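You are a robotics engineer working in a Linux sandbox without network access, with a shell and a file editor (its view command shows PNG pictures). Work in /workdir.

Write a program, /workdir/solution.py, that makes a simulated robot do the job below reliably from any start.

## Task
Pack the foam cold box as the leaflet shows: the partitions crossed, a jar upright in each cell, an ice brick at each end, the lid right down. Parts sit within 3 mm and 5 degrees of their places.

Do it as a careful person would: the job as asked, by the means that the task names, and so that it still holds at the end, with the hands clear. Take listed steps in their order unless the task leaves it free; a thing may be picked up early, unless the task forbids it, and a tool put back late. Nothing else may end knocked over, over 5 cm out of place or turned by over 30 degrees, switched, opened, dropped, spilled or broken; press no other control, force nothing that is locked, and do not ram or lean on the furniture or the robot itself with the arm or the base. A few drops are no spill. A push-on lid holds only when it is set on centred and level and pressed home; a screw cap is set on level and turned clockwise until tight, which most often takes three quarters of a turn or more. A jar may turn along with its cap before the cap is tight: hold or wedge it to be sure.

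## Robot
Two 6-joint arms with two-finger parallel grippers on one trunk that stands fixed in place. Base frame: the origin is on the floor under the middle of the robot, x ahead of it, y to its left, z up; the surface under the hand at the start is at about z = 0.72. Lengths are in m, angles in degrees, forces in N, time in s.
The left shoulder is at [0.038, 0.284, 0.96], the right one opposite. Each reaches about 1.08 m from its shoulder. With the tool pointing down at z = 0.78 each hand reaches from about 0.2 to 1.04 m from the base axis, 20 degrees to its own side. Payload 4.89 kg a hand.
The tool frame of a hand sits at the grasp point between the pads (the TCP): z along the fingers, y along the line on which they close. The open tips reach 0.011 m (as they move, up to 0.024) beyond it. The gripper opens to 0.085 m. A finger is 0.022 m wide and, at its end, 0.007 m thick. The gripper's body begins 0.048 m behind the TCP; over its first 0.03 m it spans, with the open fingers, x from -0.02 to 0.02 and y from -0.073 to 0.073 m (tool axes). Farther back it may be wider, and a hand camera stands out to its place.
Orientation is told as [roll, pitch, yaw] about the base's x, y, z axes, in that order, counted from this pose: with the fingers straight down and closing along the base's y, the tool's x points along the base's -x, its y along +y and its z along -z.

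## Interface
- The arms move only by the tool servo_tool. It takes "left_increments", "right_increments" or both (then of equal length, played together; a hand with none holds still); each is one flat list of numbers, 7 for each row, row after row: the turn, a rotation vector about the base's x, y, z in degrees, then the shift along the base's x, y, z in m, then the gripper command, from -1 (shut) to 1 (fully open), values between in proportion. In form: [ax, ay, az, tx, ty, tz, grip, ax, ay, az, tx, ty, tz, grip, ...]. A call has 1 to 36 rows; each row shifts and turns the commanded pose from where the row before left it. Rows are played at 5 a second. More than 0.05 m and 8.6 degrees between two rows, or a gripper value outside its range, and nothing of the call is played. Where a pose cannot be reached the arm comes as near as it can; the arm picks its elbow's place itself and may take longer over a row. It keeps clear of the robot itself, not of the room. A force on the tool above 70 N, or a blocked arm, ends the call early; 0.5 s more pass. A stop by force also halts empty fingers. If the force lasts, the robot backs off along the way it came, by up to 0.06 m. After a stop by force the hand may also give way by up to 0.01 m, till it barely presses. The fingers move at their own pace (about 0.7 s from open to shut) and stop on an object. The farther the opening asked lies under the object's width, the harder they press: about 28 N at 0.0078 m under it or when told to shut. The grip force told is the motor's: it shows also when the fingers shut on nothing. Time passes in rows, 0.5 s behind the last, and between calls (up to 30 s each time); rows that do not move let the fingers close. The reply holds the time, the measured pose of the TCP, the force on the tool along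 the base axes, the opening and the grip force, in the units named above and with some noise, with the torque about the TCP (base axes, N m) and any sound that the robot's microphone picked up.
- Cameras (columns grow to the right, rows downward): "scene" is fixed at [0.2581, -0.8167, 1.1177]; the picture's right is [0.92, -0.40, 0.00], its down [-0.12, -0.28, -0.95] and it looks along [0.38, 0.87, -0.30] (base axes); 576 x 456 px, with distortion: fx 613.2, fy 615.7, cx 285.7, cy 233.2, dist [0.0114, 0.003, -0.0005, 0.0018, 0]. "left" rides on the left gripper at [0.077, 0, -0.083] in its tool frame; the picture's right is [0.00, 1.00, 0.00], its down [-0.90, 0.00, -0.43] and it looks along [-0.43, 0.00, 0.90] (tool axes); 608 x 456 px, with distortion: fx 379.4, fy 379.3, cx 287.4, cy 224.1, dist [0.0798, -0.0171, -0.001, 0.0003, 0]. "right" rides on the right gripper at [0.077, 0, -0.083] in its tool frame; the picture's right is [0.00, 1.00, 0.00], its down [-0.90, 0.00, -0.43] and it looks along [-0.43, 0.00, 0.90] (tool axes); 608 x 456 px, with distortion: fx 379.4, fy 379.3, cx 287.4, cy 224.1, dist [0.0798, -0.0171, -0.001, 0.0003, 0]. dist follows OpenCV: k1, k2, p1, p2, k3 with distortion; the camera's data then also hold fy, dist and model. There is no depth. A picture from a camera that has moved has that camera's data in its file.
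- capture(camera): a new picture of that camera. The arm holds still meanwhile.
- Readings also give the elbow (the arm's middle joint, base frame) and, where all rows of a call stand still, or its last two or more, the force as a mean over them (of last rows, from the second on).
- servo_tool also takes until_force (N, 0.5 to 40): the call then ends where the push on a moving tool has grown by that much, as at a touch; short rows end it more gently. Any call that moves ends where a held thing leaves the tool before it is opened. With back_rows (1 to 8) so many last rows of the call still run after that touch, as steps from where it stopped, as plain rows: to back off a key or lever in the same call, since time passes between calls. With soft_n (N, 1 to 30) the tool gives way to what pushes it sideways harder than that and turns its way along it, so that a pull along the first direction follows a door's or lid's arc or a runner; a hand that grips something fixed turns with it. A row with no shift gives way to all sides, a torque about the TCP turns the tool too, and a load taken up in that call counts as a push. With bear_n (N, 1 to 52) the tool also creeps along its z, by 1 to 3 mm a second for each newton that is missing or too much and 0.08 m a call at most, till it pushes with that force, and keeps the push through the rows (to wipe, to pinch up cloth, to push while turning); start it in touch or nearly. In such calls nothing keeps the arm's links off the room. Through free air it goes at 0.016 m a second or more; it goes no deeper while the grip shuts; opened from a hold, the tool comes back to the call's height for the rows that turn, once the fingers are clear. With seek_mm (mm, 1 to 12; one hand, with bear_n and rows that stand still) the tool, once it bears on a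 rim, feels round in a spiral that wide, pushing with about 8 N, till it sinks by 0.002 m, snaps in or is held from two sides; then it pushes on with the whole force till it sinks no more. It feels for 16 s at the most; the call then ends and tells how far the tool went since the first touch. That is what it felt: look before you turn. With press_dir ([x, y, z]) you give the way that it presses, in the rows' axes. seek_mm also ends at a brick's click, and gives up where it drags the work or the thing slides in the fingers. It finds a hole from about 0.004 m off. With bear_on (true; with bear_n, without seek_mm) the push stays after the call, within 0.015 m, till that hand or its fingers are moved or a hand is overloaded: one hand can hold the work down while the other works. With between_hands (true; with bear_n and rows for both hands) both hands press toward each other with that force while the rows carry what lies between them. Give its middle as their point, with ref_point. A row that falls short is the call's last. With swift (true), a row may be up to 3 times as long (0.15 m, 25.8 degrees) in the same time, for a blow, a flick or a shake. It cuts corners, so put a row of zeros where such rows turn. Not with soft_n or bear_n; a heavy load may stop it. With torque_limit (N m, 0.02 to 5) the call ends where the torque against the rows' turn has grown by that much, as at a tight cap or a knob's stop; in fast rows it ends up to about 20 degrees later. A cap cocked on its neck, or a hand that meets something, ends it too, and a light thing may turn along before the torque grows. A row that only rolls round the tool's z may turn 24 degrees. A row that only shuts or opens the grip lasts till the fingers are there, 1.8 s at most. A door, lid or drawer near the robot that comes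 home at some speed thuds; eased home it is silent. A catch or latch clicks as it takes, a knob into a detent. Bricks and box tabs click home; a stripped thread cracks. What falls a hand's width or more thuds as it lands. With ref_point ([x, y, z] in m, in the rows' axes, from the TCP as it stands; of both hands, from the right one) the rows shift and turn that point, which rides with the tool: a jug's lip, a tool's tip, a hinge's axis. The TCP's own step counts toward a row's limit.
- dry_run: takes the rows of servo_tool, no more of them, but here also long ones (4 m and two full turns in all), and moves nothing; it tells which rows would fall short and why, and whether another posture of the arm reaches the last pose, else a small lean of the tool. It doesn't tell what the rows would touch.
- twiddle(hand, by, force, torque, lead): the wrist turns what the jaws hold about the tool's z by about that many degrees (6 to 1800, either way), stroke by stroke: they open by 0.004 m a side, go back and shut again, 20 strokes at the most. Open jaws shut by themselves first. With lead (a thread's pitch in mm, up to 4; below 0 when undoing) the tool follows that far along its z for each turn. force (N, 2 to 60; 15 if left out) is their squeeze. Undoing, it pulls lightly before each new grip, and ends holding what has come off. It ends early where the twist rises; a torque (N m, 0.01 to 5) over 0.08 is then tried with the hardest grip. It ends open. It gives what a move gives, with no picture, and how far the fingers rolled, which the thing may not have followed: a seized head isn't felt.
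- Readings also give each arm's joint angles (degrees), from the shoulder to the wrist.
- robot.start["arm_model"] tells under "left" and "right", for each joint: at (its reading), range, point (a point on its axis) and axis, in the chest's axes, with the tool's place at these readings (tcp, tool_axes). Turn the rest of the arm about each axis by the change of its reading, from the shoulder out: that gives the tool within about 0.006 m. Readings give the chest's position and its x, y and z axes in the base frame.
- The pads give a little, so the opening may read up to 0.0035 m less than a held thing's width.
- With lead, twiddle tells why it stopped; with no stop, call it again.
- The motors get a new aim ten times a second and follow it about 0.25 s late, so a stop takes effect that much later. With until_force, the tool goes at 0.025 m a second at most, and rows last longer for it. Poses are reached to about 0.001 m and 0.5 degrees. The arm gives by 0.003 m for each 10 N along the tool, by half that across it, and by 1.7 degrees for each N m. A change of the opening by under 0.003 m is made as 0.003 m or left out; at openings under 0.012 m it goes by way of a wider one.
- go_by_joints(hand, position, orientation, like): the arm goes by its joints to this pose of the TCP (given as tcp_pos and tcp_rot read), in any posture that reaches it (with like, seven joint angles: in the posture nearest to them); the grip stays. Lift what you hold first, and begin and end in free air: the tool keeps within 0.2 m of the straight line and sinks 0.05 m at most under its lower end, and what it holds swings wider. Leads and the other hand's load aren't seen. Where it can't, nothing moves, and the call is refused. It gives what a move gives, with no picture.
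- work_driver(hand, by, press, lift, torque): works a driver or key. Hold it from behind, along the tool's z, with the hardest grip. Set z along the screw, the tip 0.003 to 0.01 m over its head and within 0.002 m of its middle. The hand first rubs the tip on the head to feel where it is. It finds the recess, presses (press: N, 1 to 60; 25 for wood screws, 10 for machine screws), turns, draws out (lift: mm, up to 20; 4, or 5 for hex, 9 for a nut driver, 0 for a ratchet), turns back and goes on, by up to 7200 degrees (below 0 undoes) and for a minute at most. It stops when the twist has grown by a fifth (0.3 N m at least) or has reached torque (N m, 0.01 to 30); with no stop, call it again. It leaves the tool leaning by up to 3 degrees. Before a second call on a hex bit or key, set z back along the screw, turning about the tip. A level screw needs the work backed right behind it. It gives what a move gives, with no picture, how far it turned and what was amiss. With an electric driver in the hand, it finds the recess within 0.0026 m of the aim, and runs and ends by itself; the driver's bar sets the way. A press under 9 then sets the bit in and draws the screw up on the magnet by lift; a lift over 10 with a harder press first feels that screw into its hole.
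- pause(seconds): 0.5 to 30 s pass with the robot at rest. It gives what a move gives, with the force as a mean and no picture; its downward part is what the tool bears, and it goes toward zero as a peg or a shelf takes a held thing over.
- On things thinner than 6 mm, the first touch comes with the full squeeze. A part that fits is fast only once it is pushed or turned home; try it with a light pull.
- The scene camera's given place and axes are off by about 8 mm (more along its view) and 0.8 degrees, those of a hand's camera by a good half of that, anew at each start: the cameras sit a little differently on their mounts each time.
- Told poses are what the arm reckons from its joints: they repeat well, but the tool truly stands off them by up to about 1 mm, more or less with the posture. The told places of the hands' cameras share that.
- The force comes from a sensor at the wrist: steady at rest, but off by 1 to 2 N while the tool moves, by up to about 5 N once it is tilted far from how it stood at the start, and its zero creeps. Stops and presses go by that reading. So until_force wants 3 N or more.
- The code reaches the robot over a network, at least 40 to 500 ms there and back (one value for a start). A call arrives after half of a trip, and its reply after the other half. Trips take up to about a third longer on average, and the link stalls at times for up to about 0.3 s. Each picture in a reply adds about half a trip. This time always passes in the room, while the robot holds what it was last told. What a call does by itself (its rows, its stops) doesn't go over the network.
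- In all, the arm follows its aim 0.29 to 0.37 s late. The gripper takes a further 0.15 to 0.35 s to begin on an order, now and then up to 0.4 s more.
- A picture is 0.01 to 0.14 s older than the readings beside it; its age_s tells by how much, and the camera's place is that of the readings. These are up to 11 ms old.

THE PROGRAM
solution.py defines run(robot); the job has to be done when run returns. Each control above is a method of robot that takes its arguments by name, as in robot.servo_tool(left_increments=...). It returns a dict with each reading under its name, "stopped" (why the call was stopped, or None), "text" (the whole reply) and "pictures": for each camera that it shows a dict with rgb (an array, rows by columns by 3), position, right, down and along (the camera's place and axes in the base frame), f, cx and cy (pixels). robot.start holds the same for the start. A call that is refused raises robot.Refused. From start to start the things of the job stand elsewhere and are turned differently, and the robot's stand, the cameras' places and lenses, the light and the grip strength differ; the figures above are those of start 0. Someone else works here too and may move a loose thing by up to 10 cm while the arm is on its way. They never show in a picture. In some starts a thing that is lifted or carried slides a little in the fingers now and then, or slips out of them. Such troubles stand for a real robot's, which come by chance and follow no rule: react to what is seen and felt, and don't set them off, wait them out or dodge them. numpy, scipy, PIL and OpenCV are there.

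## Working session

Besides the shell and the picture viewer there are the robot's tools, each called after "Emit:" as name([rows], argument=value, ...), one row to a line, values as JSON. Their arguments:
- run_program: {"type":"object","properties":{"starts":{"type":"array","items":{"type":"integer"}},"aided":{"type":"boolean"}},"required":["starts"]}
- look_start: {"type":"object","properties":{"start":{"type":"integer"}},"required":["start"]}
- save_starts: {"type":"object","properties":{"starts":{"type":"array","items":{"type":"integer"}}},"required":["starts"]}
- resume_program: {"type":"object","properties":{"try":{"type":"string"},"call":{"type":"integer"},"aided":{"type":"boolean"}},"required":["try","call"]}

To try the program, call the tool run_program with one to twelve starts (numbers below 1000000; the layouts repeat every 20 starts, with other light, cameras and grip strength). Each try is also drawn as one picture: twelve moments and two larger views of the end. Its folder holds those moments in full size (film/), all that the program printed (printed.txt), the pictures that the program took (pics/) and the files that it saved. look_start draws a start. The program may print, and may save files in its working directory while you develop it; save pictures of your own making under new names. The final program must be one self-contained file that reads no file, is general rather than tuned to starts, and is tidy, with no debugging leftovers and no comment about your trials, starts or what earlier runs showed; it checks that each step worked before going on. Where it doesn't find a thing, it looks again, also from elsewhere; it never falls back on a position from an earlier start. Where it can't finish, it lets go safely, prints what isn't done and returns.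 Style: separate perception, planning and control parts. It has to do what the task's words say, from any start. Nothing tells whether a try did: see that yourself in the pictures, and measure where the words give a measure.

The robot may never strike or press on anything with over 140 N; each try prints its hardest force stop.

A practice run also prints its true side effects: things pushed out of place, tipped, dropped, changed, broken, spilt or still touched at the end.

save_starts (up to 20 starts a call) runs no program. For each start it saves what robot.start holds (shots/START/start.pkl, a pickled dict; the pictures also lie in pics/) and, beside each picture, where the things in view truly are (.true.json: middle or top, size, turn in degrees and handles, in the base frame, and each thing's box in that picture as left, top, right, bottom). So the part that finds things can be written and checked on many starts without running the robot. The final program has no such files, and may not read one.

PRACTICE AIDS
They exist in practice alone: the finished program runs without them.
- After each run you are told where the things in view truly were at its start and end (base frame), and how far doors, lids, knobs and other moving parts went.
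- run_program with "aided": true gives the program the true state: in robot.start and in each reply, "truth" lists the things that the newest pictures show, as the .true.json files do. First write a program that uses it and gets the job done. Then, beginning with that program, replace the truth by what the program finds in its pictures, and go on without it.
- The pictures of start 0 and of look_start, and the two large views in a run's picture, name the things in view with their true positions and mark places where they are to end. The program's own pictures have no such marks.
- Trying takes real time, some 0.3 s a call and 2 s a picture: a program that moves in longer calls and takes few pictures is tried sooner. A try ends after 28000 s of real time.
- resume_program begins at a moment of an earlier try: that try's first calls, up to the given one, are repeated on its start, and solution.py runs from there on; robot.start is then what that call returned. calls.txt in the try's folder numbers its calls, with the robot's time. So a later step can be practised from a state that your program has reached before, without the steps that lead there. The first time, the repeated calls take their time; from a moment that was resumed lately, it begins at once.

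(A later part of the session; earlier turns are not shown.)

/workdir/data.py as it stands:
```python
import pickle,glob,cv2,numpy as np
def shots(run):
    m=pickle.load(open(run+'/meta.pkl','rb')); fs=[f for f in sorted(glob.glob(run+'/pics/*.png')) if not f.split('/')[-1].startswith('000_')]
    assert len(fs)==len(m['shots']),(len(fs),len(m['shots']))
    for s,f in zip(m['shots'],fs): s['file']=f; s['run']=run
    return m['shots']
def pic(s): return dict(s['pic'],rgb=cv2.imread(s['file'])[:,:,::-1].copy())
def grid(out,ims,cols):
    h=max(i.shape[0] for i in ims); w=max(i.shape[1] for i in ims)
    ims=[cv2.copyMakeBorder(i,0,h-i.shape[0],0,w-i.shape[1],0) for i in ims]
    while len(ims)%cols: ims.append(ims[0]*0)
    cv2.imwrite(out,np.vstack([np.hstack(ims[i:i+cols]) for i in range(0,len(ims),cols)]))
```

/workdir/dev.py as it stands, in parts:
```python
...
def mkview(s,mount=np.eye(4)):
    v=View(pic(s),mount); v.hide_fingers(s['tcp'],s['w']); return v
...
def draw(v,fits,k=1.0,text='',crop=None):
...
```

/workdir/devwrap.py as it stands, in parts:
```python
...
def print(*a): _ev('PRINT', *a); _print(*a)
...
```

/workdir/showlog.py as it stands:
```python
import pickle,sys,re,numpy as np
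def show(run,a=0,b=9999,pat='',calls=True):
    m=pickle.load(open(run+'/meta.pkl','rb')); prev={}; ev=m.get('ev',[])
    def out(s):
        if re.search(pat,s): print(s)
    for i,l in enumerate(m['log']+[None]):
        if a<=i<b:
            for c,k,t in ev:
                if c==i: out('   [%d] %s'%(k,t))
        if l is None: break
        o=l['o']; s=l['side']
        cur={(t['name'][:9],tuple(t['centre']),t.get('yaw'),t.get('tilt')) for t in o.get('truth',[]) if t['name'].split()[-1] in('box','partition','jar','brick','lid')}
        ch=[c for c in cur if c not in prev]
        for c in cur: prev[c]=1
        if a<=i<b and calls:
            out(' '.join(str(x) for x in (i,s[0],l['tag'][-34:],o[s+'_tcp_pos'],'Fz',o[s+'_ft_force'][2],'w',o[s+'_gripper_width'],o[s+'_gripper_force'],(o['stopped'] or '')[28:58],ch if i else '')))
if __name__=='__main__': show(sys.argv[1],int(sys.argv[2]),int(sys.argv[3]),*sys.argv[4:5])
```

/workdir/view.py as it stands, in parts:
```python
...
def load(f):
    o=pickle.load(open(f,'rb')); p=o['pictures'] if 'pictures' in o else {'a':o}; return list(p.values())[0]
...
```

Emit:
run_program(starts=[78,79,80,81,82,83,84,85,86,87,88,89], aided=true)

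```text
start 78: the program ran to its end; ended at 637 s after 328 calls; force stops 0; side effects: none; picture: runs/033_start78/film.png
truly, at the start (base frame, m): foam cold box middle [0.738, 0.055, 0.755], turned -109.0 degrees; short partition middle [0.615, 0.394, 0.754], turned -92.0 degrees; long partition middle [0.667, 0.392, 0.754], turned -92.0 degrees; crab roe jar middle [0.709, -0.163, 0.76], turned -93.0 degrees; crab roe jar middle [0.705, -0.247, 0.76], turned -93.0 degrees; crab roe jar middle [0.627, -0.159, 0.76], turned -93.0 degrees; crab roe jar middle [0.623, -0.243, 0.76], turned -93.0 degrees; blue ice brick middle [0.819, -0.171, 0.759], turned -93.0 degrees; blue ice brick middle [0.814, -0.251, 0.759], turned -93.0 degrees; foam lid middle [0.793, 0.387, 0.759], turned -92.0 degrees; new waybill label middle [0.695, -0.515, 0.795], turned -90.0 degrees; red tape gun middle [0.753, -0.386, 0.749], turned 2.0 degrees; label feeder middle [0.721, -0.515, 0.757], turned -90.0 degrees; jar tray middle [0.732, -0.207, 0.727], turned -93.0 degrees; partition rack middle [0.735, 0.389, 0.732], turned -92.0 degrees
truly, at the end (base frame, m): foam cold box middle [0.739, 0.054, 0.755], turned -109.0 degrees; foam lid middle [0.739, 0.053, 0.812], turned -109.0 degrees; new waybill label middle [0.695, -0.515, 0.795], turned -90.0 degrees; label feeder middle [0.721, -0.515, 0.757], turned -90.0 degrees; partition rack middle [0.735, 0.389, 0.732], turned -92.0 degrees; red tape gun middle [0.753, -0.386, 0.749], turned 2.0 degrees
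Setback: the jar slipped out of the fingers.
Setback: the fingers met something on the way to the jar.
Done: the box is packed and the lid is right down.

start 79: the program ran to its end; ended at 1220 s after 573 calls; force stops 0; side effects: none; picture: runs/033_start79/film.png
truly, at the start (base frame, m): foam cold box middle [0.686, -0.044, 0.755], turned -111.0 degrees; short partition middle [0.582, 0.309, 0.754], turned -99.0 degrees; long partition middle [0.633, 0.302, 0.754], turned -99.0 degrees; crab roe jar middle [0.674, -0.26, 0.76], turned -93.0 degrees; crab roe jar middle [0.67, -0.344, 0.76], turned -93.0 degrees; crab roe jar middle [0.592, -0.256, 0.76], turned -93.0 degrees; crab roe jar middle [0.588, -0.34, 0.76], turned -93.0 degrees; blue ice brick middle [0.784, -0.268, 0.759], turned -93.0 degrees; blue ice brick middle [0.78, -0.348, 0.759], turned -93.0 degrees; foam lid middle [0.757, 0.283, 0.759], turned -99.0 degrees; jar tray middle [0.697, -0.304, 0.727], turned -93.0 degrees; partition rack middle [0.7, 0.291, 0.732], turned -99.0 degrees; red tape gun middle [0.704, -0.486, 0.749], turned 2.0 degrees; new waybill label middle [0.645, -0.615, 0.795], turned -90.0 degrees
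truly, at the end (base frame, m): foam cold box middle [0.686, -0.044, 0.755], turned -111.0 degrees; foam lid middle [0.686, -0.044, 0.812], turned -111.0 degrees; new waybill label middle [0.645, -0.615, 0.795], turned -90.0 degrees; red tape gun middle [0.704, -0.486, 0.749], turned 2.0 degrees; label feeder middle [0.671, -0.615, 0.757], turned -90.0 degrees; jar tray middle [0.697, -0.304, 0.727], turned -93.0 degrees; partition rack middle [0.699, 0.292, 0.732], turned -99.0 degrees
Setback: the jar slipped out of the fingers.
Setback: the jar slipped out of the fingers.
Setback: the fingers did not get hold of the short partition.
Setback: the fingers did not get hold of the short partition.
Setback: the jar slipped out of the fingers.
Setback: the ice brick slipped out of the fingers.
Done: the box is packed and the lid is right down.

start 80: the program ran to its end; ended at 771 s after 383 calls; force stops 0; side effects: none; picture: runs/033_start80/film.png
truly, at the start (base frame, m): foam cold box middle [0.659, -0.045, 0.755], turned -90.0 degrees; short partition middle [0.528, 0.301, 0.754], turned -93.0 degrees; long partition middle [0.58, 0.298, 0.754], turned -93.0 degrees; crab roe jar middle [0.607, -0.247, 0.76], turned -85.0 degrees; crab roe jar middle [0.614, -0.331, 0.76], turned -85.0 degrees; crab roe jar middle [0.525, -0.254, 0.76], turned -85.0 degrees; crab roe jar middle [0.532, -0.338, 0.76], turned -85.0 degrees; blue ice brick middle [0.717, -0.24, 0.759], turned -85.0 degrees; blue ice brick middle [0.723, -0.32, 0.759], turned -85.0 degrees; foam lid middle [0.706, 0.29, 0.759], turned -93.0 degrees; jar tray middle [0.635, -0.287, 0.727], turned -85.0 degrees; red tape gun middle [0.654, -0.486, 0.749], turned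 2.0 degrees; partition rack middle [0.648, 0.293, 0.732], turned -93.0 degrees; new waybill label middle [0.595, -0.615, 0.795], turned -90.0 degrees; label feeder middle [0.621, -0.615, 0.757], turned -90.0 degrees; cold box leaflet middle [0.932, -0.067, 0.853], turned -91.0 degrees
truly, at the end (base frame, m): foam cold box middle [0.659, -0.045, 0.755], turned -90.0 degrees; foam lid middle [0.66, -0.045, 0.812], turned -90.0 degrees; new waybill label middle [0.595, -0.615, 0.795], turned -90.0 degrees; red tape gun middle [0.654, -0.486, 0.749], turned 2.0 degrees; label feeder middle [0.621, -0.615, 0.757], turned -90.0 degrees; jar tray middle [0.635, -0.287, 0.727], turned -85.0 degrees; partition rack middle [0.648, 0.293, 0.732], turned -93.0 degrees
Setback: the ice brick slipped out of the fingers.
Setback: the ice brick slipped out of the fingers.
Done: the box is packed and the lid is right down.

start 81: the program ran to its end; ended at 647 s after 341 calls; force stops 0; side effects: none; picture: runs/033_start81/film.png
truly, at the start (base frame, m): foam cold box middle [0.7, -0.04, 0.755], turned -90.0 degrees; short partition middle [0.586, 0.291, 0.754], turned -89.0 degrees; long partition middle [0.638, 0.292, 0.754], turned -89.0 degrees; crab roe jar middle [0.66, -0.248, 0.76], turned -96.0 degrees; crab roe jar middle [0.651, -0.332, 0.76], turned -96.0 degrees; crab roe jar middle [0.578, -0.24, 0.76], turned -96.0 degrees; crab roe jar middle [0.569, -0.323, 0.76], turned -96.0 degrees; blue ice brick middle [0.769, -0.262, 0.759], turned -96.0 degrees; blue ice brick middle [0.76, -0.342, 0.759], turned -96.0 degrees; foam lid middle [0.764, 0.295, 0.759], turned -89.0 degrees; jar tray middle [0.68, -0.293, 0.727],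 turned -96.0 degrees; partition rack middle [0.706, 0.294, 0.732], turned -89.0 degrees; new waybill label middle [0.645, -0.615, 0.795], turned -90.0 degrees; red tape gun middle [0.704, -0.486, 0.749], turned 2.0 degrees; label feeder middle [0.671, -0.615, 0.757], turned -90.0 degrees
truly, at the end (base frame, m): foam cold box middle [0.7, -0.04, 0.755], turned -90.0 degrees; foam lid middle [0.699, -0.04, 0.812], turned -90.0 degrees; new waybill label middle [0.645, -0.615, 0.795], turned -90.0 degrees; red tape gun middle [0.704, -0.486, 0.749], turned 2.0 degrees; label feeder middle [0.671, -0.615, 0.757], turned -90.0 degrees; jar tray middle [0.68, -0.292, 0.727], turned -96.0 degrees; partition rack middle [0.706, 0.294, 0.732], turned -89.0 degrees
Setback: the jar slipped out of the fingers.
Setback: the jar slipped out of the fingers.
Done: the box is packed and the lid is right down.

start 82: the program ran to its end; ended at 666 s after 308 calls; force stops 0; side effects: none; picture: runs/033_start82/film.png
truly, at the start (base frame, m): foam cold box middle [0.742, -0.091, 0.755], turned -91.0 degrees; short partition middle [0.629, 0.255, 0.754], turned -91.0 degrees; long partition middle [0.681, 0.253, 0.754], turned -91.0 degrees; crab roe jar middle [0.725, -0.301, 0.76], turned -84.0 degrees; crab roe jar middle [0.733, -0.385, 0.76], turned -84.0 degrees; crab roe jar middle [0.643, -0.309, 0.76], turned -84.0 degrees; crab roe jar middle [0.652, -0.393, 0.76], turned -84.0 degrees; blue ice brick middle [0.834, -0.292, 0.759], turned -84.0 degrees; blue ice brick middle [0.842, -0.371, 0.759], turned -84.0 degrees; foam lid middle [0.807, 0.251, 0.759], turned -91.0 degrees; jar tray middle [0.754, -0.34, 0.727], turned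 -84.0 degrees; red tape gun middle [0.754, -0.536, 0.749], turned 2.0 degrees; new waybill label middle [0.695, -0.665, 0.795], turned -90.0 degrees; label feeder middle [0.721, -0.665, 0.757], turned -90.0 degrees; partition rack middle [0.749, 0.252, 0.732], turned -91.0 degrees
truly, at the end (base frame, m): foam cold box middle [0.742, -0.09, 0.755], turned -90.0 degrees; foam lid middle [0.741, -0.09, 0.812], turned -90.0 degrees; new waybill label middle [0.695, -0.665, 0.795], turned -90.0 degrees
Setback: the ice brick slipped out of the fingers.
Done: the box is packed and the lid is right down.

start 83: the program ran to its end; ended at 664 s after 353 calls; force stops 0; side effects: none; picture: runs/033_start83/film.png
truly, at the start (base frame, m): foam cold box middle [0.75, 0.06, 0.755], turned -90.0 degrees; short partition middle [0.627, 0.384, 0.754], turned -91.0 degrees; long partition middle [0.679, 0.383, 0.754], turned -91.0 degrees; crab roe jar middle [0.702, -0.145, 0.76], turned -94.0 degrees; crab roe jar middle [0.696, -0.228, 0.76], turned -94.0 degrees; crab roe jar middle [0.62, -0.139, 0.76], turned -94.0 degrees; crab roe jar middle [0.614, -0.223, 0.76], turned -94.0 degrees; blue ice brick middle [0.811, -0.154, 0.759], turned -94.0 degrees; blue ice brick middle [0.806, -0.234, 0.759], turned -94.0 degrees; foam lid middle [0.841, 0.386, 0.759], turned 164.0 degrees; jar tray middle [0.724, -0.188, 0.727], turned -94.0 degrees; partition rack middle [0.747, 0.382, 0.732], turned -91.0 degrees; red tape gun middle [0.753, -0.386, 0.749], turned 2.0 degrees; new waybill label middle [0.695, -0.515, 0.795], turned -90.0 degrees; label feeder middle [0.721, -0.515, 0.757], turned -90.0 degrees
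truly, at the end (base frame, m): foam cold box middle [0.755, 0.058, 0.755], turned -89.0 degrees; foam lid middle [0.756, 0.058, 0.812], turned 91.0 degrees; new waybill label middle [0.695, -0.515, 0.795], turned -90.0 degrees; label feeder middle [0.721, -0.515, 0.757], turned -90.0 degrees; partition rack middle [0.747, 0.382, 0.732], turned -91.0 degrees; red tape gun middle [0.753, -0.386, 0.749], turned 2.0 degrees
Setback: the jar slipped out of the fingers.
Setback: the jar slipped out of the fingers.
Done: the box is packed and the lid is right down.

start 84: the program ran to its end; ended at 743 s after 358 calls; force stops 0; side effects: none; picture: runs/033_start84/film.png
truly, at the start (base frame, m): foam cold box middle [0.757, 0.059, 0.755], turned -83.0 degrees; short partition middle [0.607, 0.386, 0.754], turned -90.0 degrees; long partition middle [0.659, 0.387, 0.754], turned -90.0 degrees; crab roe jar middle [0.712, -0.159, 0.76], turned -83.0 degrees; crab roe jar middle [0.722, -0.243, 0.76], turned -83.0 degrees; crab roe jar middle [0.631, -0.169, 0.76], turned -83.0 degrees; crab roe jar middle [0.64, -0.252, 0.76], turned -83.0 degrees; blue ice brick middle [0.822, -0.149, 0.759], turned -83.0 degrees; blue ice brick middle [0.831, -0.228, 0.759], turned -83.0 degrees; foam lid middle [0.821, 0.423, 0.759], turned -37.0 degrees; new waybill label middle [0.695, -0.515, 0.795], turned -90.0 degrees; red tape gun middle [0.753, -0.386, 0.749], turned 2.0 degrees; label feeder middle [0.721, -0.515, 0.757], turned -90.0 degrees; jar tray middle [0.742, -0.198, 0.727], turned -83.0 degrees; partition rack middle [0.727, 0.387, 0.732], turned -90.0 degrees
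truly, at the end (base frame, m): foam cold box middle [0.757, 0.064, 0.755], turned -84.0 degrees; foam lid middle [0.758, 0.063, 0.812], turned -84.0 degrees; new waybill label middle [0.695, -0.515, 0.795], turned -90.0 degrees; label feeder middle [0.721, -0.515, 0.757], turned -90.0 degrees; partition rack middle [0.727, 0.387, 0.732], turned -90.0 degrees; red tape gun middle [0.753, -0.386, 0.749], turned 2.0 degrees
truly, parts that move: new brown carton left bottom flap turns from 90 (shut) to 0 (open) degrees: 0 at the start, 0 to 0 on the way, 0 at the end; new brown carton front bottom flap turns from 90 (shut) to 0 (open) degrees: 0 at the start, 0 to 0 on the way, 0 at the end; new brown carton back bottom flap turns from 90 (shut) to 0 (open) degrees: 0 at the start, 0 to 0 on the way, 0 at the end; new brown carton right bottom flap turns from 90 (shut) to 0 (open) degrees: -0 at the start, -0 to -0 on the way, -0 at the end
Setback: the jar slipped out of the fingers.
Setback: the jar slipped out of the fingers.
Done: the box is packed and the lid is right down.

start 85: the program ran to its end; ended at 522 s after 275 calls; force stops 0; side effects: none; picture: runs/033_start85/film.png
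truly, at the start (base frame, m): foam cold box middle [0.74, 0.01, 0.755], turned -122.0 degrees; short partition middle [0.639, 0.331, 0.754], turned -87.0 degrees; long partition middle [0.691, 0.334, 0.754], turned -87.0 degrees; crab roe jar middle [0.697, -0.214, 0.76], turned -87.0 degrees; crab roe jar middle [0.701, -0.298, 0.76], turned -87.0 degrees; crab roe jar middle [0.616, -0.218, 0.76], turned -87.0 degrees; crab roe jar middle [0.62, -0.302, 0.76], turned -87.0 degrees; blue ice brick middle [0.807, -0.211, 0.759], turned -87.0 degrees; blue ice brick middle [0.811, -0.291, 0.759], turned -87.0 degrees; foam lid middle [0.8, 0.375, 0.759], turned -95.0 degrees; new waybill label middle [0.695, -0.565, 0.795], turned -90.0 degrees; red tape gun middle [0.754, -0.436, 0.749], turned 2.0 degrees; label feeder middle [0.721, -0.565, 0.757], turned -90.0 degrees; jar tray middle [0.724, -0.255, 0.727], turned -87.0 degrees; partition rack middle [0.759, 0.337, 0.732], turned -87.0 degrees
truly, at the end (base frame, m): foam cold box middle [0.74, 0.01, 0.755], turned -123.0 degrees; foam lid middle [0.74, 0.009, 0.812], turned -123.0 degrees; new waybill label middle [0.695, -0.565, 0.795], turned -90.0 degrees; label feeder middle [0.721, -0.565, 0.757], turned -90.0 degrees; red tape gun middle [0.754, -0.436, 0.749], turned 2.0 degrees
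Setback: the ice brick slipped out of the fingers.
Done: the box is packed and the lid is right down.

start 86: the program ran to its end; ended at 626 s after 307 calls; force stops 0; side effects: none; picture: runs/033_start86/film.png
truly, at the start (base frame, m): foam cold box middle [0.7, 0.101, 0.755], turned -90.0 degrees; short partition middle [0.552, 0.43, 0.754], turned -88.0 degrees; long partition middle [0.604, 0.431, 0.754], turned -88.0 degrees; crab roe jar middle [0.696, -0.115, 0.76], turned -89.0 degrees; crab roe jar middle [0.698, -0.199, 0.76], turned -89.0 degrees; crab roe jar middle [0.614, -0.117, 0.76], turned -89.0 degrees; crab roe jar middle [0.616, -0.201, 0.76], turned -89.0 degrees; blue ice brick middle [0.806, -0.114, 0.759], turned -89.0 degrees; blue ice brick middle [0.808, -0.194, 0.759], turned -89.0 degrees; foam lid middle [0.73, 0.435, 0.759], turned -88.0 degrees; new waybill label middle [0.645, -0.465, 0.795], turned -90.0 degrees; red tape gun middle [0.703, -0.336, 0.749], turned 2.0 degrees; label feeder middle [0.671, -0.465, 0.757], turned -90.0 degrees; jar tray middle [0.722, -0.156, 0.727], turned -89.0 degrees
truly, at the end (base frame, m): foam cold box middle [0.701, 0.102, 0.755], turned -90.0 degrees; foam lid middle [0.701, 0.101, 0.812], turned -90.0 degrees; new waybill label middle [0.645, -0.465, 0.795], turned -90.0 degrees; label feeder middle [0.671, -0.465, 0.757], turned -90.0 degrees; partition rack middle [0.672, 0.434, 0.732], turned -88.0 degrees; red tape gun middle [0.703, -0.336, 0.749], turned 2.0 degrees
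Setback: the jar slipped out of the fingers.
Setback: the ice brick slipped out of the fingers.
Done: the box is packed and the lid is right down.

start 87: the program ran to its end; ended at 1133 s after 430 calls; force stops 0; side effects: none; picture: runs/033_start87/film.png
truly, at the start (base frame, m): foam cold box middle [0.72, 0.003, 0.755], turned -81.0 degrees; short partition middle [0.622, 0.342, 0.754], turned -92.0 degrees; long partition middle [0.674, 0.34, 0.754], turned -92.0 degrees; crab roe jar middle [0.732, -0.215, 0.76], turned -90.0 degrees; crab roe jar middle [0.731, -0.299, 0.76], turned -90.0 degrees; crab roe jar middle [0.65, -0.215, 0.76], turned -90.0 degrees; crab roe jar middle [0.649, -0.299, 0.76], turned -90.0 degrees; blue ice brick middle [0.842, -0.218, 0.759], turned -90.0 degrees; blue ice brick middle [0.841, -0.298, 0.759], turned -90.0 degrees; foam lid middle [0.8, 0.336, 0.759], turned -92.0 degrees; jar tray middle [0.756, -0.257, 0.727], turned -90.0 degrees; new waybill label middle [0.695, -0.565, 0.795], turned -90.0 degrees; red tape gun middle [0.754, -0.436, 0.749], turned 2.0 degrees; label feeder middle [0.721, -0.565, 0.757], turned -90.0 degrees; partition rack middle [0.742, 0.338, 0.732], turned -92.0 degrees
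truly, at the end (base frame, m): foam cold box middle [0.714, 0.059, 0.755], turned -82.0 degrees; short partition middle [0.715, 0.058, 0.759], turned -172.0 degrees; long partition middle [0.714, 0.058, 0.759], turned -81.0 degrees; crab roe jar middle [0.69, 0.02, 0.77], turned -22.0 degrees; crab roe jar middle [0.751, 0.03, 0.77], turned -82.0 degrees; crab roe jar middle [0.74, 0.098, 0.77], turned -79.0 degrees; crab roe jar middle [0.679, 0.089, 0.77], turned -82.0 degrees; blue ice brick middle [0.837, -0.255, 0.737], turned 128.0 degrees; blue ice brick middle [0.842, -0.355, 0.746], turned 90.0 degrees; foam lid middle [0.8, 0.336, 0.759], turned -92.0 degrees; new waybill label middle [0.695, -0.565, 0.795], turned -90.0 degrees; label feeder middle [0.721, -0.565, 0.757], turned -90.0 degrees; red tape gun middle [0.748, -0.442, 0.749], turned -3.0 degrees; partition rack middle [0.742, 0.338, 0.732], turned -92.0 degrees
Setback: the jar slipped out of the fingers.
Setback: the jar slipped out of the fingers.
Setback: the jar slipped out of the fingers.
Setback: the ice brick slipped out of the fingers.
Setback: the fingers met something on the way to the fallen ice brick.
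Setback: the fingers met something on the way to the fallen ice brick.
Setback: the fingers met something on the way to the fallen ice brick.
Setback: the fingers met something on the way to the fallen ice brick.
Setback: the fingers met something on the way to the fallen ice brick.
Setback: the fingers met something on the way to the fallen ice brick.
Setback: the fingers met something on the way to the fallen ice brick.
Not in place: ice brick, ice brick, lid.

start 88: the program ran to its end; ended at 584 s after 311 calls; force stops 0; side effects: none; picture: runs/033_start88/film.png
truly, at the start (base frame, m): foam cold box middle [0.724, -0.045, 0.755], turned -89.0 degrees; short partition middle [0.604, 0.292, 0.754], turned -91.0 degrees; long partition middle [0.656, 0.292, 0.754], turned -91.0 degrees; crab roe jar middle [0.662, -0.249, 0.76], turned -94.0 degrees; crab roe jar middle [0.657, -0.332, 0.76], turned -94.0 degrees; crab roe jar middle [0.581, -0.243, 0.76], turned -94.0 degrees; crab roe jar middle [0.575, -0.327, 0.76], turned -94.0 degrees; blue ice brick middle [0.772, -0.258, 0.759], turned -94.0 degrees; blue ice brick middle [0.767, -0.338, 0.759], turned -94.0 degrees; foam lid middle [0.824, 0.328, 0.758], turned 86.0 degrees; partition rack middle [0.724, 0.291, 0.732], turned -91.0 degrees; new waybill label middle [0.645, -0.615, 0.795], turned -90.0 degrees; red tape gun middle [0.704, -0.486, 0.749], turned 2.0 degrees; jar tray middle [0.684, -0.292, 0.727], turned -94.0 degrees; label feeder middle [0.671, -0.615, 0.757], turned -90.0 degrees
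truly, at the end (base frame, m): foam cold box middle [0.724, -0.045, 0.755], turned -89.0 degrees; foam lid middle [0.725, -0.045, 0.812], turned 91.0 degrees; new waybill label middle [0.645, -0.615, 0.795], turned -90.0 degrees; red tape gun middle [0.704, -0.486, 0.749], turned 2.0 degrees; label feeder middle [0.671, -0.615, 0.757], turned -90.0 degrees; jar tray middle [0.684, -0.292, 0.727], turned -94.0 degrees; partition rack middle [0.725, 0.291, 0.732], turned -91.0 degrees
Setback: the jar slipped out of the fingers.
Setback: the jar slipped out of the fingers.
Done: the box is packed and the lid is right down.

start 89: the program ran to its end; ended at 1190 s after 475 calls; force stops 0; side effects: none; picture: runs/033_start89/film.png
truly, at the start (base frame, m): foam cold box middle [0.78, 0.05, 0.755], turned -79.0 degrees; short partition middle [0.655, 0.409, 0.754], turned -92.0 degrees; long partition middle [0.707, 0.408, 0.754], turned -92.0 degrees; crab roe jar middle [0.716, -0.16, 0.76], turned -89.0 degrees; crab roe jar middle [0.717, -0.244, 0.76], turned -89.0 degrees; crab roe jar middle [0.634, -0.161, 0.76], turned -89.0 degrees; crab roe jar middle [0.635, -0.245, 0.76], turned -89.0 degrees; blue ice brick middle [0.826, -0.161, 0.759], turned -89.0 degrees; blue ice brick middle [0.827, -0.241, 0.759], turned -89.0 degrees; foam lid middle [0.872, 0.418, 0.759], turned -25.0 degrees; jar tray middle [0.742, -0.202, 0.727], turned -89.0 degrees; red tape gun middle [0.753, -0.386, 0.749], turned 2.0 degrees; new waybill label middle [0.695, -0.515, 0.795], turned -90.0 degrees; partition rack middle [0.775, 0.406, 0.732], turned -92.0 degrees
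truly, at the end (base frame, m): foam cold box middle [0.781, 0.05, 0.755], turned -78.0 degrees; foam lid middle [0.782, 0.05, 0.812], turned -78.0 degrees; new waybill label middle [0.695, -0.515, 0.795], turned -90.0 degrees; label feeder middle [0.721, -0.515, 0.757], turned -90.0 degrees; red tape gun middle [0.753, -0.387, 0.749], turned 2.0 degrees
Setback: the jar slipped out of the fingers.
Setback: the jar slipped out of the fingers.
Setback: the ice brick slipped out of the fingers.
Setback: the fingers met something on the way to the fallen ice brick.
Setback: the lid slipped out of the fingers.
Done: the box is packed and the lid is right down.
```

```bash
cd /workdir && python3 summ.py 033 && python3 showlog.py runs/033_start87 0 9999 '^   .*(PRINT|pickup|examine|handover)' | cut -c1-200
```

```text
033_start78 s0.0 l1.0 c0.5 c1.3 c1.0 c1.5 b1.6 b0.8 | reseats 1 clings 0 ['25 0.8428']
033_start79 s1.0 l1.0 c0.9 c0.6 c0.6 c0.9 b0.7 b0.7 | reseats 10 clings 0 ['8 0.7849', '25 0.8425']
033_start80 s1.0 l0.0 c0.3 c0.8 c0.8 c0.3 b0.5 b2.1 | reseats 0 clings 0 ['25 0.8423']
033_start81 s0.0 l1.4 c1.2 c0.8 c0.8 c0.8 b0.5 b1.1 | reseats 0 clings 0 ['25 0.8429']
033_start82 s1.0 l1.0 c0.8 c0.8 c0.3 c1.1 b2.1 b1.1 | reseats 0 clings 0 ['25 0.8429']
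033_start83 s1.0 l1.0 c1.3 c0.5 c1.0 c1.7 b0.8 b0.7 | reseats 0 clings 0 ['25 0.8428']
033_start84 s0.0 l1.0 c2.7 c0.8 c1.8 c1.3 b1.5 b1.1 | reseats 0 clings 0 ['25 0.842']
033_start85 s0.0 l1.0 c1.3 c1.0 c0.1 c1.0 b0.9 b1.1 | reseats 1 clings 0 ['25 0.8425']
033_start86 s0.0 l1.0 c1.4 c1.2 c1.1 c0.8 b1.1 b0.5 | reseats 0 clings 0 ['25 0.8433']
033_start87 s1.4 l1.0 c1.7 c2.0 c0.4 c0.4 | reseats 0 clings 0 []
033_start88 s0.0 l0.0 c0.9 c1.4 c1.0 c1.4 b0.8 b0.7 | reseats 0 clings 0 ['25 0.8426']
033_start89 s1.0 l1.0 c1.2 c1.4 c0.9 c1.2 b1.7 b0.6 | reseats 0 clings 0 ['25 0.8431']
   [30] PRINT Setback-dropper jar insert/move/play/servo_tool 2 14
   [30] PRINT Setback: the jar slipped out of the fingers.
   [36] PRINT Setback: the jar slipped out of the fingers.
   [48] PRINT Setback-dropper jar take/rise/move/play/servo_tool 4 8
   [48] PRINT Setback: the jar slipped out of the fingers.
   [69] fallen take/sightings/seek_fallen/examine/fit_fallen jar m1342 s0.62 [ 0.763 -0.106  0.745] tilt 92 ('err', array([-1., -0.,  0.]), 90)
   [69] pickup right lean 1 twist 83 slant 90 0.05 0.068 [ 0.006 -0.01   0.028]
   [69] handover right slant 0 twists 90 -0 0.047 0.065 [-0.    -0.     0.051]
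   [79] PRINT Setback: the ice brick slipped out of the fingers.
   [88] fallen take/sightings/seek_fallen/examine/fit_fallen ice brick m4359 s0.76 [ 0.842 -0.352  0.745] tilt 96 ('err', array([-0.,  3., -1.]), 104)
   [88] pickup right lean 13 twist 160 slant 90 0.066 0.084 [-0.049 -0.012  0.033]
   [88] PRINT Setback: the fingers met something on the way to the fallen ice brick.
   [95] fallen take/sightings/seek_fallen/examine/fit_fallen ice brick m4900 s0.75 [ 0.843 -0.352  0.746] tilt 104 ('err', array([ 1.,  3., -0.]), 106)
   [95] pickup right lean 17 twist 158 slant 90 0.066 0.075 [ 0.023 -0.005  0.033]
   [95] PRINT Setback: the fingers met something on the way to the fallen ice brick.
   [102] fallen take/sightings/seek_fallen/examine/fit_fallen ice brick m4693 s0.75 [ 0.842 -0.352  0.744] tilt 91 ('err', array([ 0.,  3., -2.]), 106)
   [102] pickup right lean 17 twist 156 slant 90 0.066 0.084 [0.022 0.005 0.033]
   [102] PRINT Setback: the fingers met something on the way to the fallen ice brick.
   [109] fallen take/sightings/seek_fallen/examine/fit_fallen ice brick m4747 s0.75 [ 0.842 -0.352  0.743] tilt 91 ('err', array([ 0.,  3., -3.]), 106)
   [109] pickup right lean 17 twist 157 slant 90 0.066 0.075 [ 0.024 -0.005  0.033]
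   [109] PRINT Setback: the fingers met something on the way to the fallen ice brick.
   [116] fallen take/sightings/seek_fallen/examine/fit_fallen ice brick m4251 s0.75 [ 0.843 -0.352  0.744] tilt 100 ('err', array([ 1.,  3., -2.]), 106)
   [116] pickup right lean 25 twist 161 slant 90 0.066 0.084 [0.024 0.005 0.033]
   [116] PRINT Setback: the fingers met something on the way to the fallen ice brick.
   [123] fallen take/sightings/seek_fallen/examine/fit_fallen ice brick m4265 s0.75 [ 0.842 -0.352  0.744] tilt 97 ('err', array([ 0.,  3., -2.]), 106)
   [123] pickup right lean 16 twist 157 slant 90 0.066 0.084 [-0.046 -0.012  0.033]
   [123] PRINT Setback: the fingers met something on the way to the fallen ice brick.
   [130] fallen take/sightings/seek_fallen/examine/fit_fallen ice brick m4520 s0.76 [ 0.842 -0.352  0.743] tilt 101 ('err', array([-0.,  3., -3.]), 106)
   [130] pickup right lean 16 twist 158 slant 90 0.066 0.075 [ 0.023 -0.005  0.033]
   [130] PRINT Setback: the fingers met something on the way to the fallen ice brick.
   [130] PRINT Not in place: ice brick, ice brick, lid.
```

View /workdir/runs/033_start87/film.png

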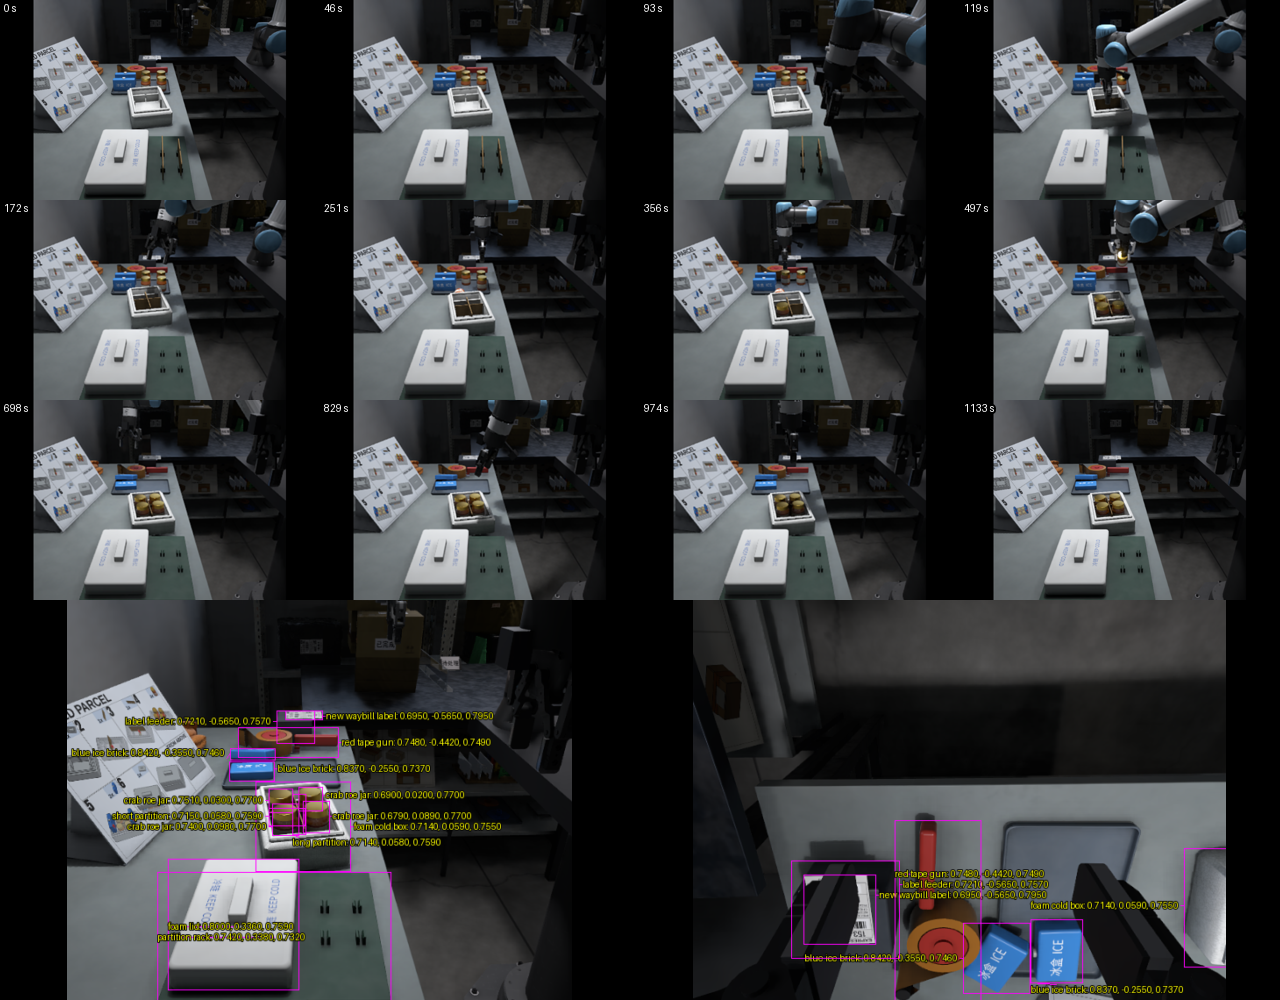

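```bash
cd /workdir && python3 - <<'EOF'
import pickle,numpy as np
m=pickle.load(open('runs/033_start87/meta.pkl','rb')); L=m['log']
for i,l in enumerate(L):
    if 'feel_toward' in l['tag'] and 'close_in' in l['tag']:
        o=l['o']; s=l['side']; p=L[i-1]['o']
        print(i,l['n'],o[s+'_tcp_pos'],o[s+'_tcp_rot'],'F',o[s+'_ft_force'],'T',o[s+'_ft_torque'],'before',p[s+'_ft_force'],p[s+'_ft_torque'],o[s+'_gripper_width'])
print(L[-8]['o']['text'][:1200])
for s in m['shots'][-3:]: print(s['name'],[ (t['name'],t['centre'],t['size'],t['yaw'],t.get('tilt')) for t in s['truth'] if 'gun' in t['name'] or 'tray' in t['name'] or 'brick' in t['name'] or 'leaf' in t['name']])
EOF
cat > t39.py <<'EOF'
from dev import *
import sys
S=shots(sys.argv[1]); grid('tmp/o.png',[draw(mkview(S[k],S[k]['mount']),[],.85,str(k)) for k in map(int,sys.argv[2:])],3)
EOF
python3 t39.py runs/033_start87 85 86 87 88 129 130
```

```text
139 219 [0.7625, -0.1144, 0.755] [-1.2, 1.1, 83.3] F [0.3, -0.6, -0.4] T [0.1, 0.06, 0.05] before [0.3, -0.1, -1.1] [0.03, 0.05, 0.05] 0.0685
145 228 [0.6473, -0.1596, 0.9262] [-44.9, -0.3, -0.2] F [0.9, -0.5, -1.1] T [-0.05, 0.06, -0.1] before [1.2, -0.1, -1.3] [-0.12, 0.08, -0.13] 0.0652
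192 299 [0.7949, -0.3465, 0.795] [-12.0, -4.1, 160.2] F [0.5, 0.7, -0.9] T [0.0, 0.07, 0.03] before [0.7, 0.6, -1.3] [-0.02, 0.12, 0.04] 0.0853
205 320 [0.8656, -0.3741, 0.7932] [-15.2, -6.7, 159.0] F [0.2, 1.2, -2.9] T [-0.04, -0.01, 0.0] before [0.7, 0.9, -1.5] [-0.06, 0.08, 0.04] 0.0752
217 340 [0.8106, -0.3533, 0.7979] [-15.4, 7.3, 155.5] F [1.7, 0.8, -0.6] T [-0.06, 0.04, 0.0] before [0.6, 1.0, -2.0] [-0.07, 0.02, -0.02] 0.0853
230 361 [0.8517, -0.3705, 0.8004] [-15.7, 7.3, 155.2] F [0.0, 1.2, -0.7] T [0.02, -0.03, -0.06] before [0.5, 1.1, -1.6] [-0.09, 0.02, -0.02] 0.0752
243 382 [0.8344, -0.3637, 0.7992] [-15.4, -19.4, 162.7] F [1.3, 1.0, -1.8] T [0.0, 0.2, 0.12] before [0.9, 0.8, -2.1] [0.02, 0.14, 0.1] 0.0853
258 405 [0.7863, -0.3434, 0.7959] [-14.0, 8.3, 155.6] F [-0.1, 2.1, -1.7] T [-0.12, -0.11, -0.07] before [0.6, 0.2, -2.4] [0.04, 0.0, 0.01] 0.0853
271 426 [0.8634, -0.3641, 0.7634] [-14.6, -5.4, 158.8] F [0.5, 1.5, 0.6] T [-0.14, 0.07, -0.01] before [0.5, 0.8, -2.2] [-0.01, 0.04, 0.01] 0.0752
t: 1095.0
left_tcp_pos: [0.4501, 0.4207, 1.0498]
left_tcp_rot: [0.0, 0.1, -0.1]
left_ft_force: [0.8, -0.7, 0.8]
left_ft_torque: [0.11, 0.16, 0.0]
left_gripper_width: 0.0652
left_gripper_force: 0.1
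left_joint angles: [-20.2, -16.0, 0.0, 117.3, 101.1, 90.1, -20.2]
left_elbow: [-0.0481, 0.3731, 1.3691]
right_tcp_pos: [0.819, -0.3115, 0.9203]
right_tcp_rot: [0.0, -11.5, -65.2]
right_ft_force: [0.0, -0.9, -1.2]
right_ft_torque: [0.12, 0.0, 0.02]
right_gripper_width: 0.0853
right_gripper_force: 0.1
right_joint angles: [1.4, 40.2, 0.0, 69.9, 114.8, 100.6, 66.2]
right_elbow: [0.334, -0.406, 1.2841]
right joints allow a turn about the tool's z of: [100.0, -240.0]
chest position: [-0.0001, -0.0, 0.9601]
chest axes: [[1.0, 0.0, 0.0], [0.0, 1.0, 0.0], [0.0, 0.0, 1.0]]
take/sightings/seek_fallen/examine/look_from/look [('blue ice brick', [0.837, -0.255, 0.737], [0.026, 0.112, 0.071], 128.0, 90), ('blue ice brick', [0.842, -0.355, 0.746], [0.026, 0.112, 0.071], 90.0, 106), ('red tape gun', [0.75, -0.441, 0.749], [0.307, 0.125, 0.058], -3.0, 0), ('jar tray', [0.756, -0.257, 0.727], [0.18, 0.3, 0.014], -90.0, 0), ('cold box leaflet', [1.08, -0.073, 0.853], [0.42, 0.193, 0.265], -104.0, 0)]
take/sightings/seek_fallen/examine/look_from/look [('blue ice brick', [0.837, -0.255, 0.737], [0.026, 0.112, 0.071], 128.0, 90), ('blue ice brick', [0.842, -0.355, 0.746], [0.026, 0.112, 0.071], 90.0, 106), ('red tape gun', [0.75, -0.441, 0.749], [0.307, 0.125, 0.058], -3.0, 0), ('jar tray', [0.756, -0.257, 0.727], [0.18, 0.3, 0.014], -90.0, 0), ('cold box leaflet', [1.08, -0.073, 0.853], [0.42, 0.193, 0.265], -104.0, 0)]
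take/sightings/seek_fallen/examine/look_from/look [('blue ice brick', [0.837, -0.255, 0.737], [0.026, 0.112, 0.071], 128.0, 90), ('blue ice brick', [0.842, -0.355, 0.746], [0.026, 0.112, 0.071], 90.0, 106), ('jar tray', [0.756, -0.257, 0.727], [0.18, 0.3, 0.014], -90.0, 0), ('red tape gun', [0.75, -0.441, 0.749], [0.307, 0.125, 0.058], -3.0, 0), ('cold box leaflet', [1.08, -0.073, 0.853], [0.42, 0.193, 0.265], -104.0, 0)]
```

View /workdir/tmp/o.png

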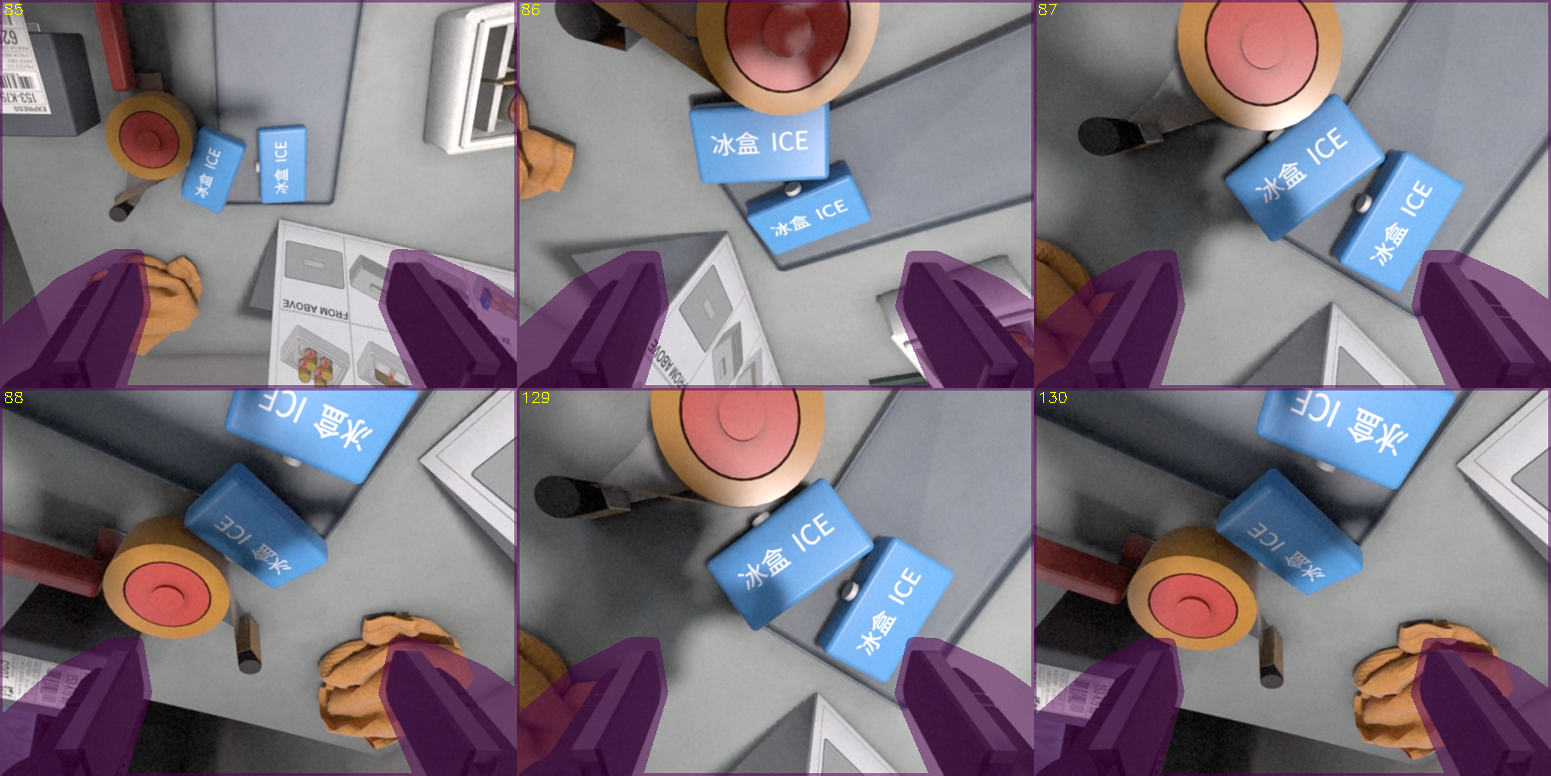

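```bash
cd /workdir && python3 showlog.py runs/033_start79 0 9999 '^   .*(PRINT|pickup|examine|handover)' | cut -c1-200; python3 showlog.py runs/033_start89 0 9999 '^   .*(PRINT|pickup|examine|handover)' | cut -c1-200; python3 showlog.py runs/033_start78 0 9999 '^   .*(PRINT|pickup|examine|handover)' | cut -c1-200; python3 showlog.py runs/033_start79 0 9999 'reseat/shut_on|seat/shut_on' | cut -c1-260
```

```text
   [30] PRINT Setback: the jar slipped out of the fingers.
   [35] PRINT Setback: the jar slipped out of the fingers.
   [41] fallen empty_out/examine/fit_fallen jar m1107 s0.54 [ 0.646 -0.076  0.798] tilt 125 ('err', array([-0.,  1.,  0.]), 121)
   [41] pickup right lean 3 twist -19 slant 120 0.05 0.068 [0.003 0.01  0.034]
   [41] handover right slant 0 twists -90 -0 0.05 0.068 [ 0.    -0.     0.016]
   [45] PRINT Setback: the fingers did not get hold of the short partition.
   [48] PRINT Setback: the fingers did not get hold of the short partition.
   [67] PRINT Setback-dropper jar insert/move/play/servo_tool 5 17
   [67] PRINT Setback: the jar slipped out of the fingers.
   [81] fallen take/sightings/seek_fallen/examine/fit_fallen jar m1178 s0.58 [ 0.641 -0.252  0.749] tilt 92 ('err', array([-0.,  1.,  0.]), 90)
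   [81] pickup right lean 2 twist 68 slant 90 0.05 0.068 [0.01  0.006 0.028]
   [81] handover right slant 0 twists -90 -90 0.047 0.065 [-0.    -0.     0.051]
   [91] PRINT Setback-dropper ice brick insert/move/play/servo_tool 5 16
   [91] PRINT Setback: the ice brick slipped out of the fingers.
   [112] fallen take/sightings/seek_fallen/examine/fit_fallen ice brick m4286 s0.80 [ 0.876 -0.07   0.735] tilt 92 ('err', array([-4.,  1.,  2.]), 90)
   [112] pickup right lean 1 twist 80 slant 90 0.066 0.084 [-0.023  0.005  0.033]
   [112] handover right slant 0 twists -0 0 0.026 0.044 [0.036 0.    0.034]
   [117] fallen take/sightings/seek_fallen/examine/fit_fallen ice brick m3291 s0.79 [ 0.617 -0.239  0.758] tilt 177 ('err', array([ 0., -0., -1.]), 180)
   [117] pickup right lean 1 twist -0 slant 180 0.026 0.044 [0.    0.    0.045]
   [117] handover right slant 75 twists 90 90 0.026 0.044 [-0.024  0.     0.056]
   [117] handover left slant 0 twists -90 90 0.026 0.044 [0.018 0.    0.021]
   [130] PRINT Done: the box is packed and the lid is right down.
   [30] PRINT Setback: the jar slipped out of the fingers.
   [56] PRINT Setback-dropper jar insert/move/play/servo_tool 7 15
   [56] PRINT Setback: the jar slipped out of the fingers.
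   [63] fallen take/sightings/seek_fallen/examine/fit_fallen jar m955 s0.49 [ 0.593 -0.075  0.745] tilt 91 ('err', array([-0., -1.,  0.]), 90)
   [63] pickup right lean 5 twist 11 slant 90 0.05 0.068 [0.003 0.012 0.028]
   [63] handover right slant 0 twists -90 -90 0.047 0.065 [-0.    -0.     0.051]
   [79] PRINT Setback-dropper ice brick insert/move/play/servo_tool 0 12
   [79] PRINT Setback: the ice brick slipped out of the fingers.
   [86] fallen take/sightings/seek_fallen/examine/fit_fallen ice brick m4158 s0.71 [ 0.831 -0.278  0.744] tilt 80 ('err', array([ 1.,  1., -1.]), 74)
   [86] pickup right lean 12 twist 1 slant 90 0.066 0.084 [-0.023 -0.005  0.033]
   [86] PRINT Setback: the fingers met something on the way to the fallen ice brick.
   [93] fallen take/sightings/seek_fallen/examine/fit_fallen ice brick m4192 s0.71 [ 0.83  -0.277  0.744] tilt 76 ('err', array([ 0.,  2., -1.]), 74)
   [93] pickup right lean 13 twist 1 slant 90 0.066 0.084 [-0.023  0.005  0.033]
   [97] fallen take/sightings/seek_fallen/examine/fit_fallen ice brick m3739 s0.69 [ 0.823 -0.164  0.741] tilt 89 ('err', array([ 2., -1., -1.]), 90)
   [97] pickup right lean 6 twist 90 slant 90 0.066 0.084 [0.023 0.012 0.033]
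   [97] handover right slant 0 twists -0 0 0.026 0.044 [-0.036  0.     0.034]
   [107] PRINT Setback: the lid slipped out of the fingers.
   [119] PRINT Done: the box is packed and the lid is right down.
   [30] PRINT Setback-dropper jar insert/move/play/servo_tool 0 14
   [30] PRINT Setback: the jar slipped out of the fingers.
   [42] PRINT Setback: the fingers met something on the way to the jar.
   [91] PRINT Done: the box is packed and the lid is right down.
108 l seat/shut_on/set_opening/rest/play [0.6895, -0.045, 0.8095] Fz 0.3 w 0.0 32.0  []
109 l reseat/shut_on/holds/rest/play [0.6895, -0.045, 0.8095] Fz 0.2 w 0.0 32.6  []
110 l seat/shut_on/set_opening/rest/play [0.6895, -0.045, 0.8095] Fz 0.1 w 0.0182 0.0  []
111 l seat/shut_on/set_opening/rest/play [0.6895, -0.045, 0.8095] Fz 0.5 w 0.0 34.8  []
112 l reseat/shut_on/holds/rest/play [0.6895, -0.045, 0.8095] Fz 0.2 w 0.0 36.0  []
113 l seat/shut_on/set_opening/rest/play [0.6895, -0.045, 0.8095] Fz 0.2 w 0.0182 0.0  []
121 l seat/shut_on/set_opening/rest/play [0.6885, -0.0451, 0.8095] Fz 0.4 w 0.0 35.9  []
122 l reseat/shut_on/holds/rest/play [0.6885, -0.0451, 0.8096] Fz 0.6 w 0.0 35.1  []
123 l seat/shut_on/set_opening/rest/play [0.6885, -0.0451, 0.8096] Fz 0.6 w 0.0182 0.0  []
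124 l seat/shut_on/set_opening/rest/play [0.6885, -0.0451, 0.8096] Fz 0.6 w 0.0 35.9  []
125 l reseat/shut_on/holds/rest/play [0.6885, -0.0451, 0.8096] Fz 0.5 w 0.0 35.5  []
126 l seat/shut_on/set_opening/rest/play [0.6885, -0.0451, 0.8096] Fz 0.5 w 0.0182 0.1  []
249 r seat/shut_on/set_opening/rest/play [0.6995, -0.08, 0.8108] Fz 3.5 w 0.0469 43.2  [('crab roe ', (0.7, -0.081, 0.77), -110.0, 0)]
261 r seat/shut_on/set_opening/rest/play [0.6703, -0.0003, 0.8097] Fz 0.9 w 0.0465 44.0  [('crab roe ', (0.671, -0.001, 0.77), -115.0, 0)]
```

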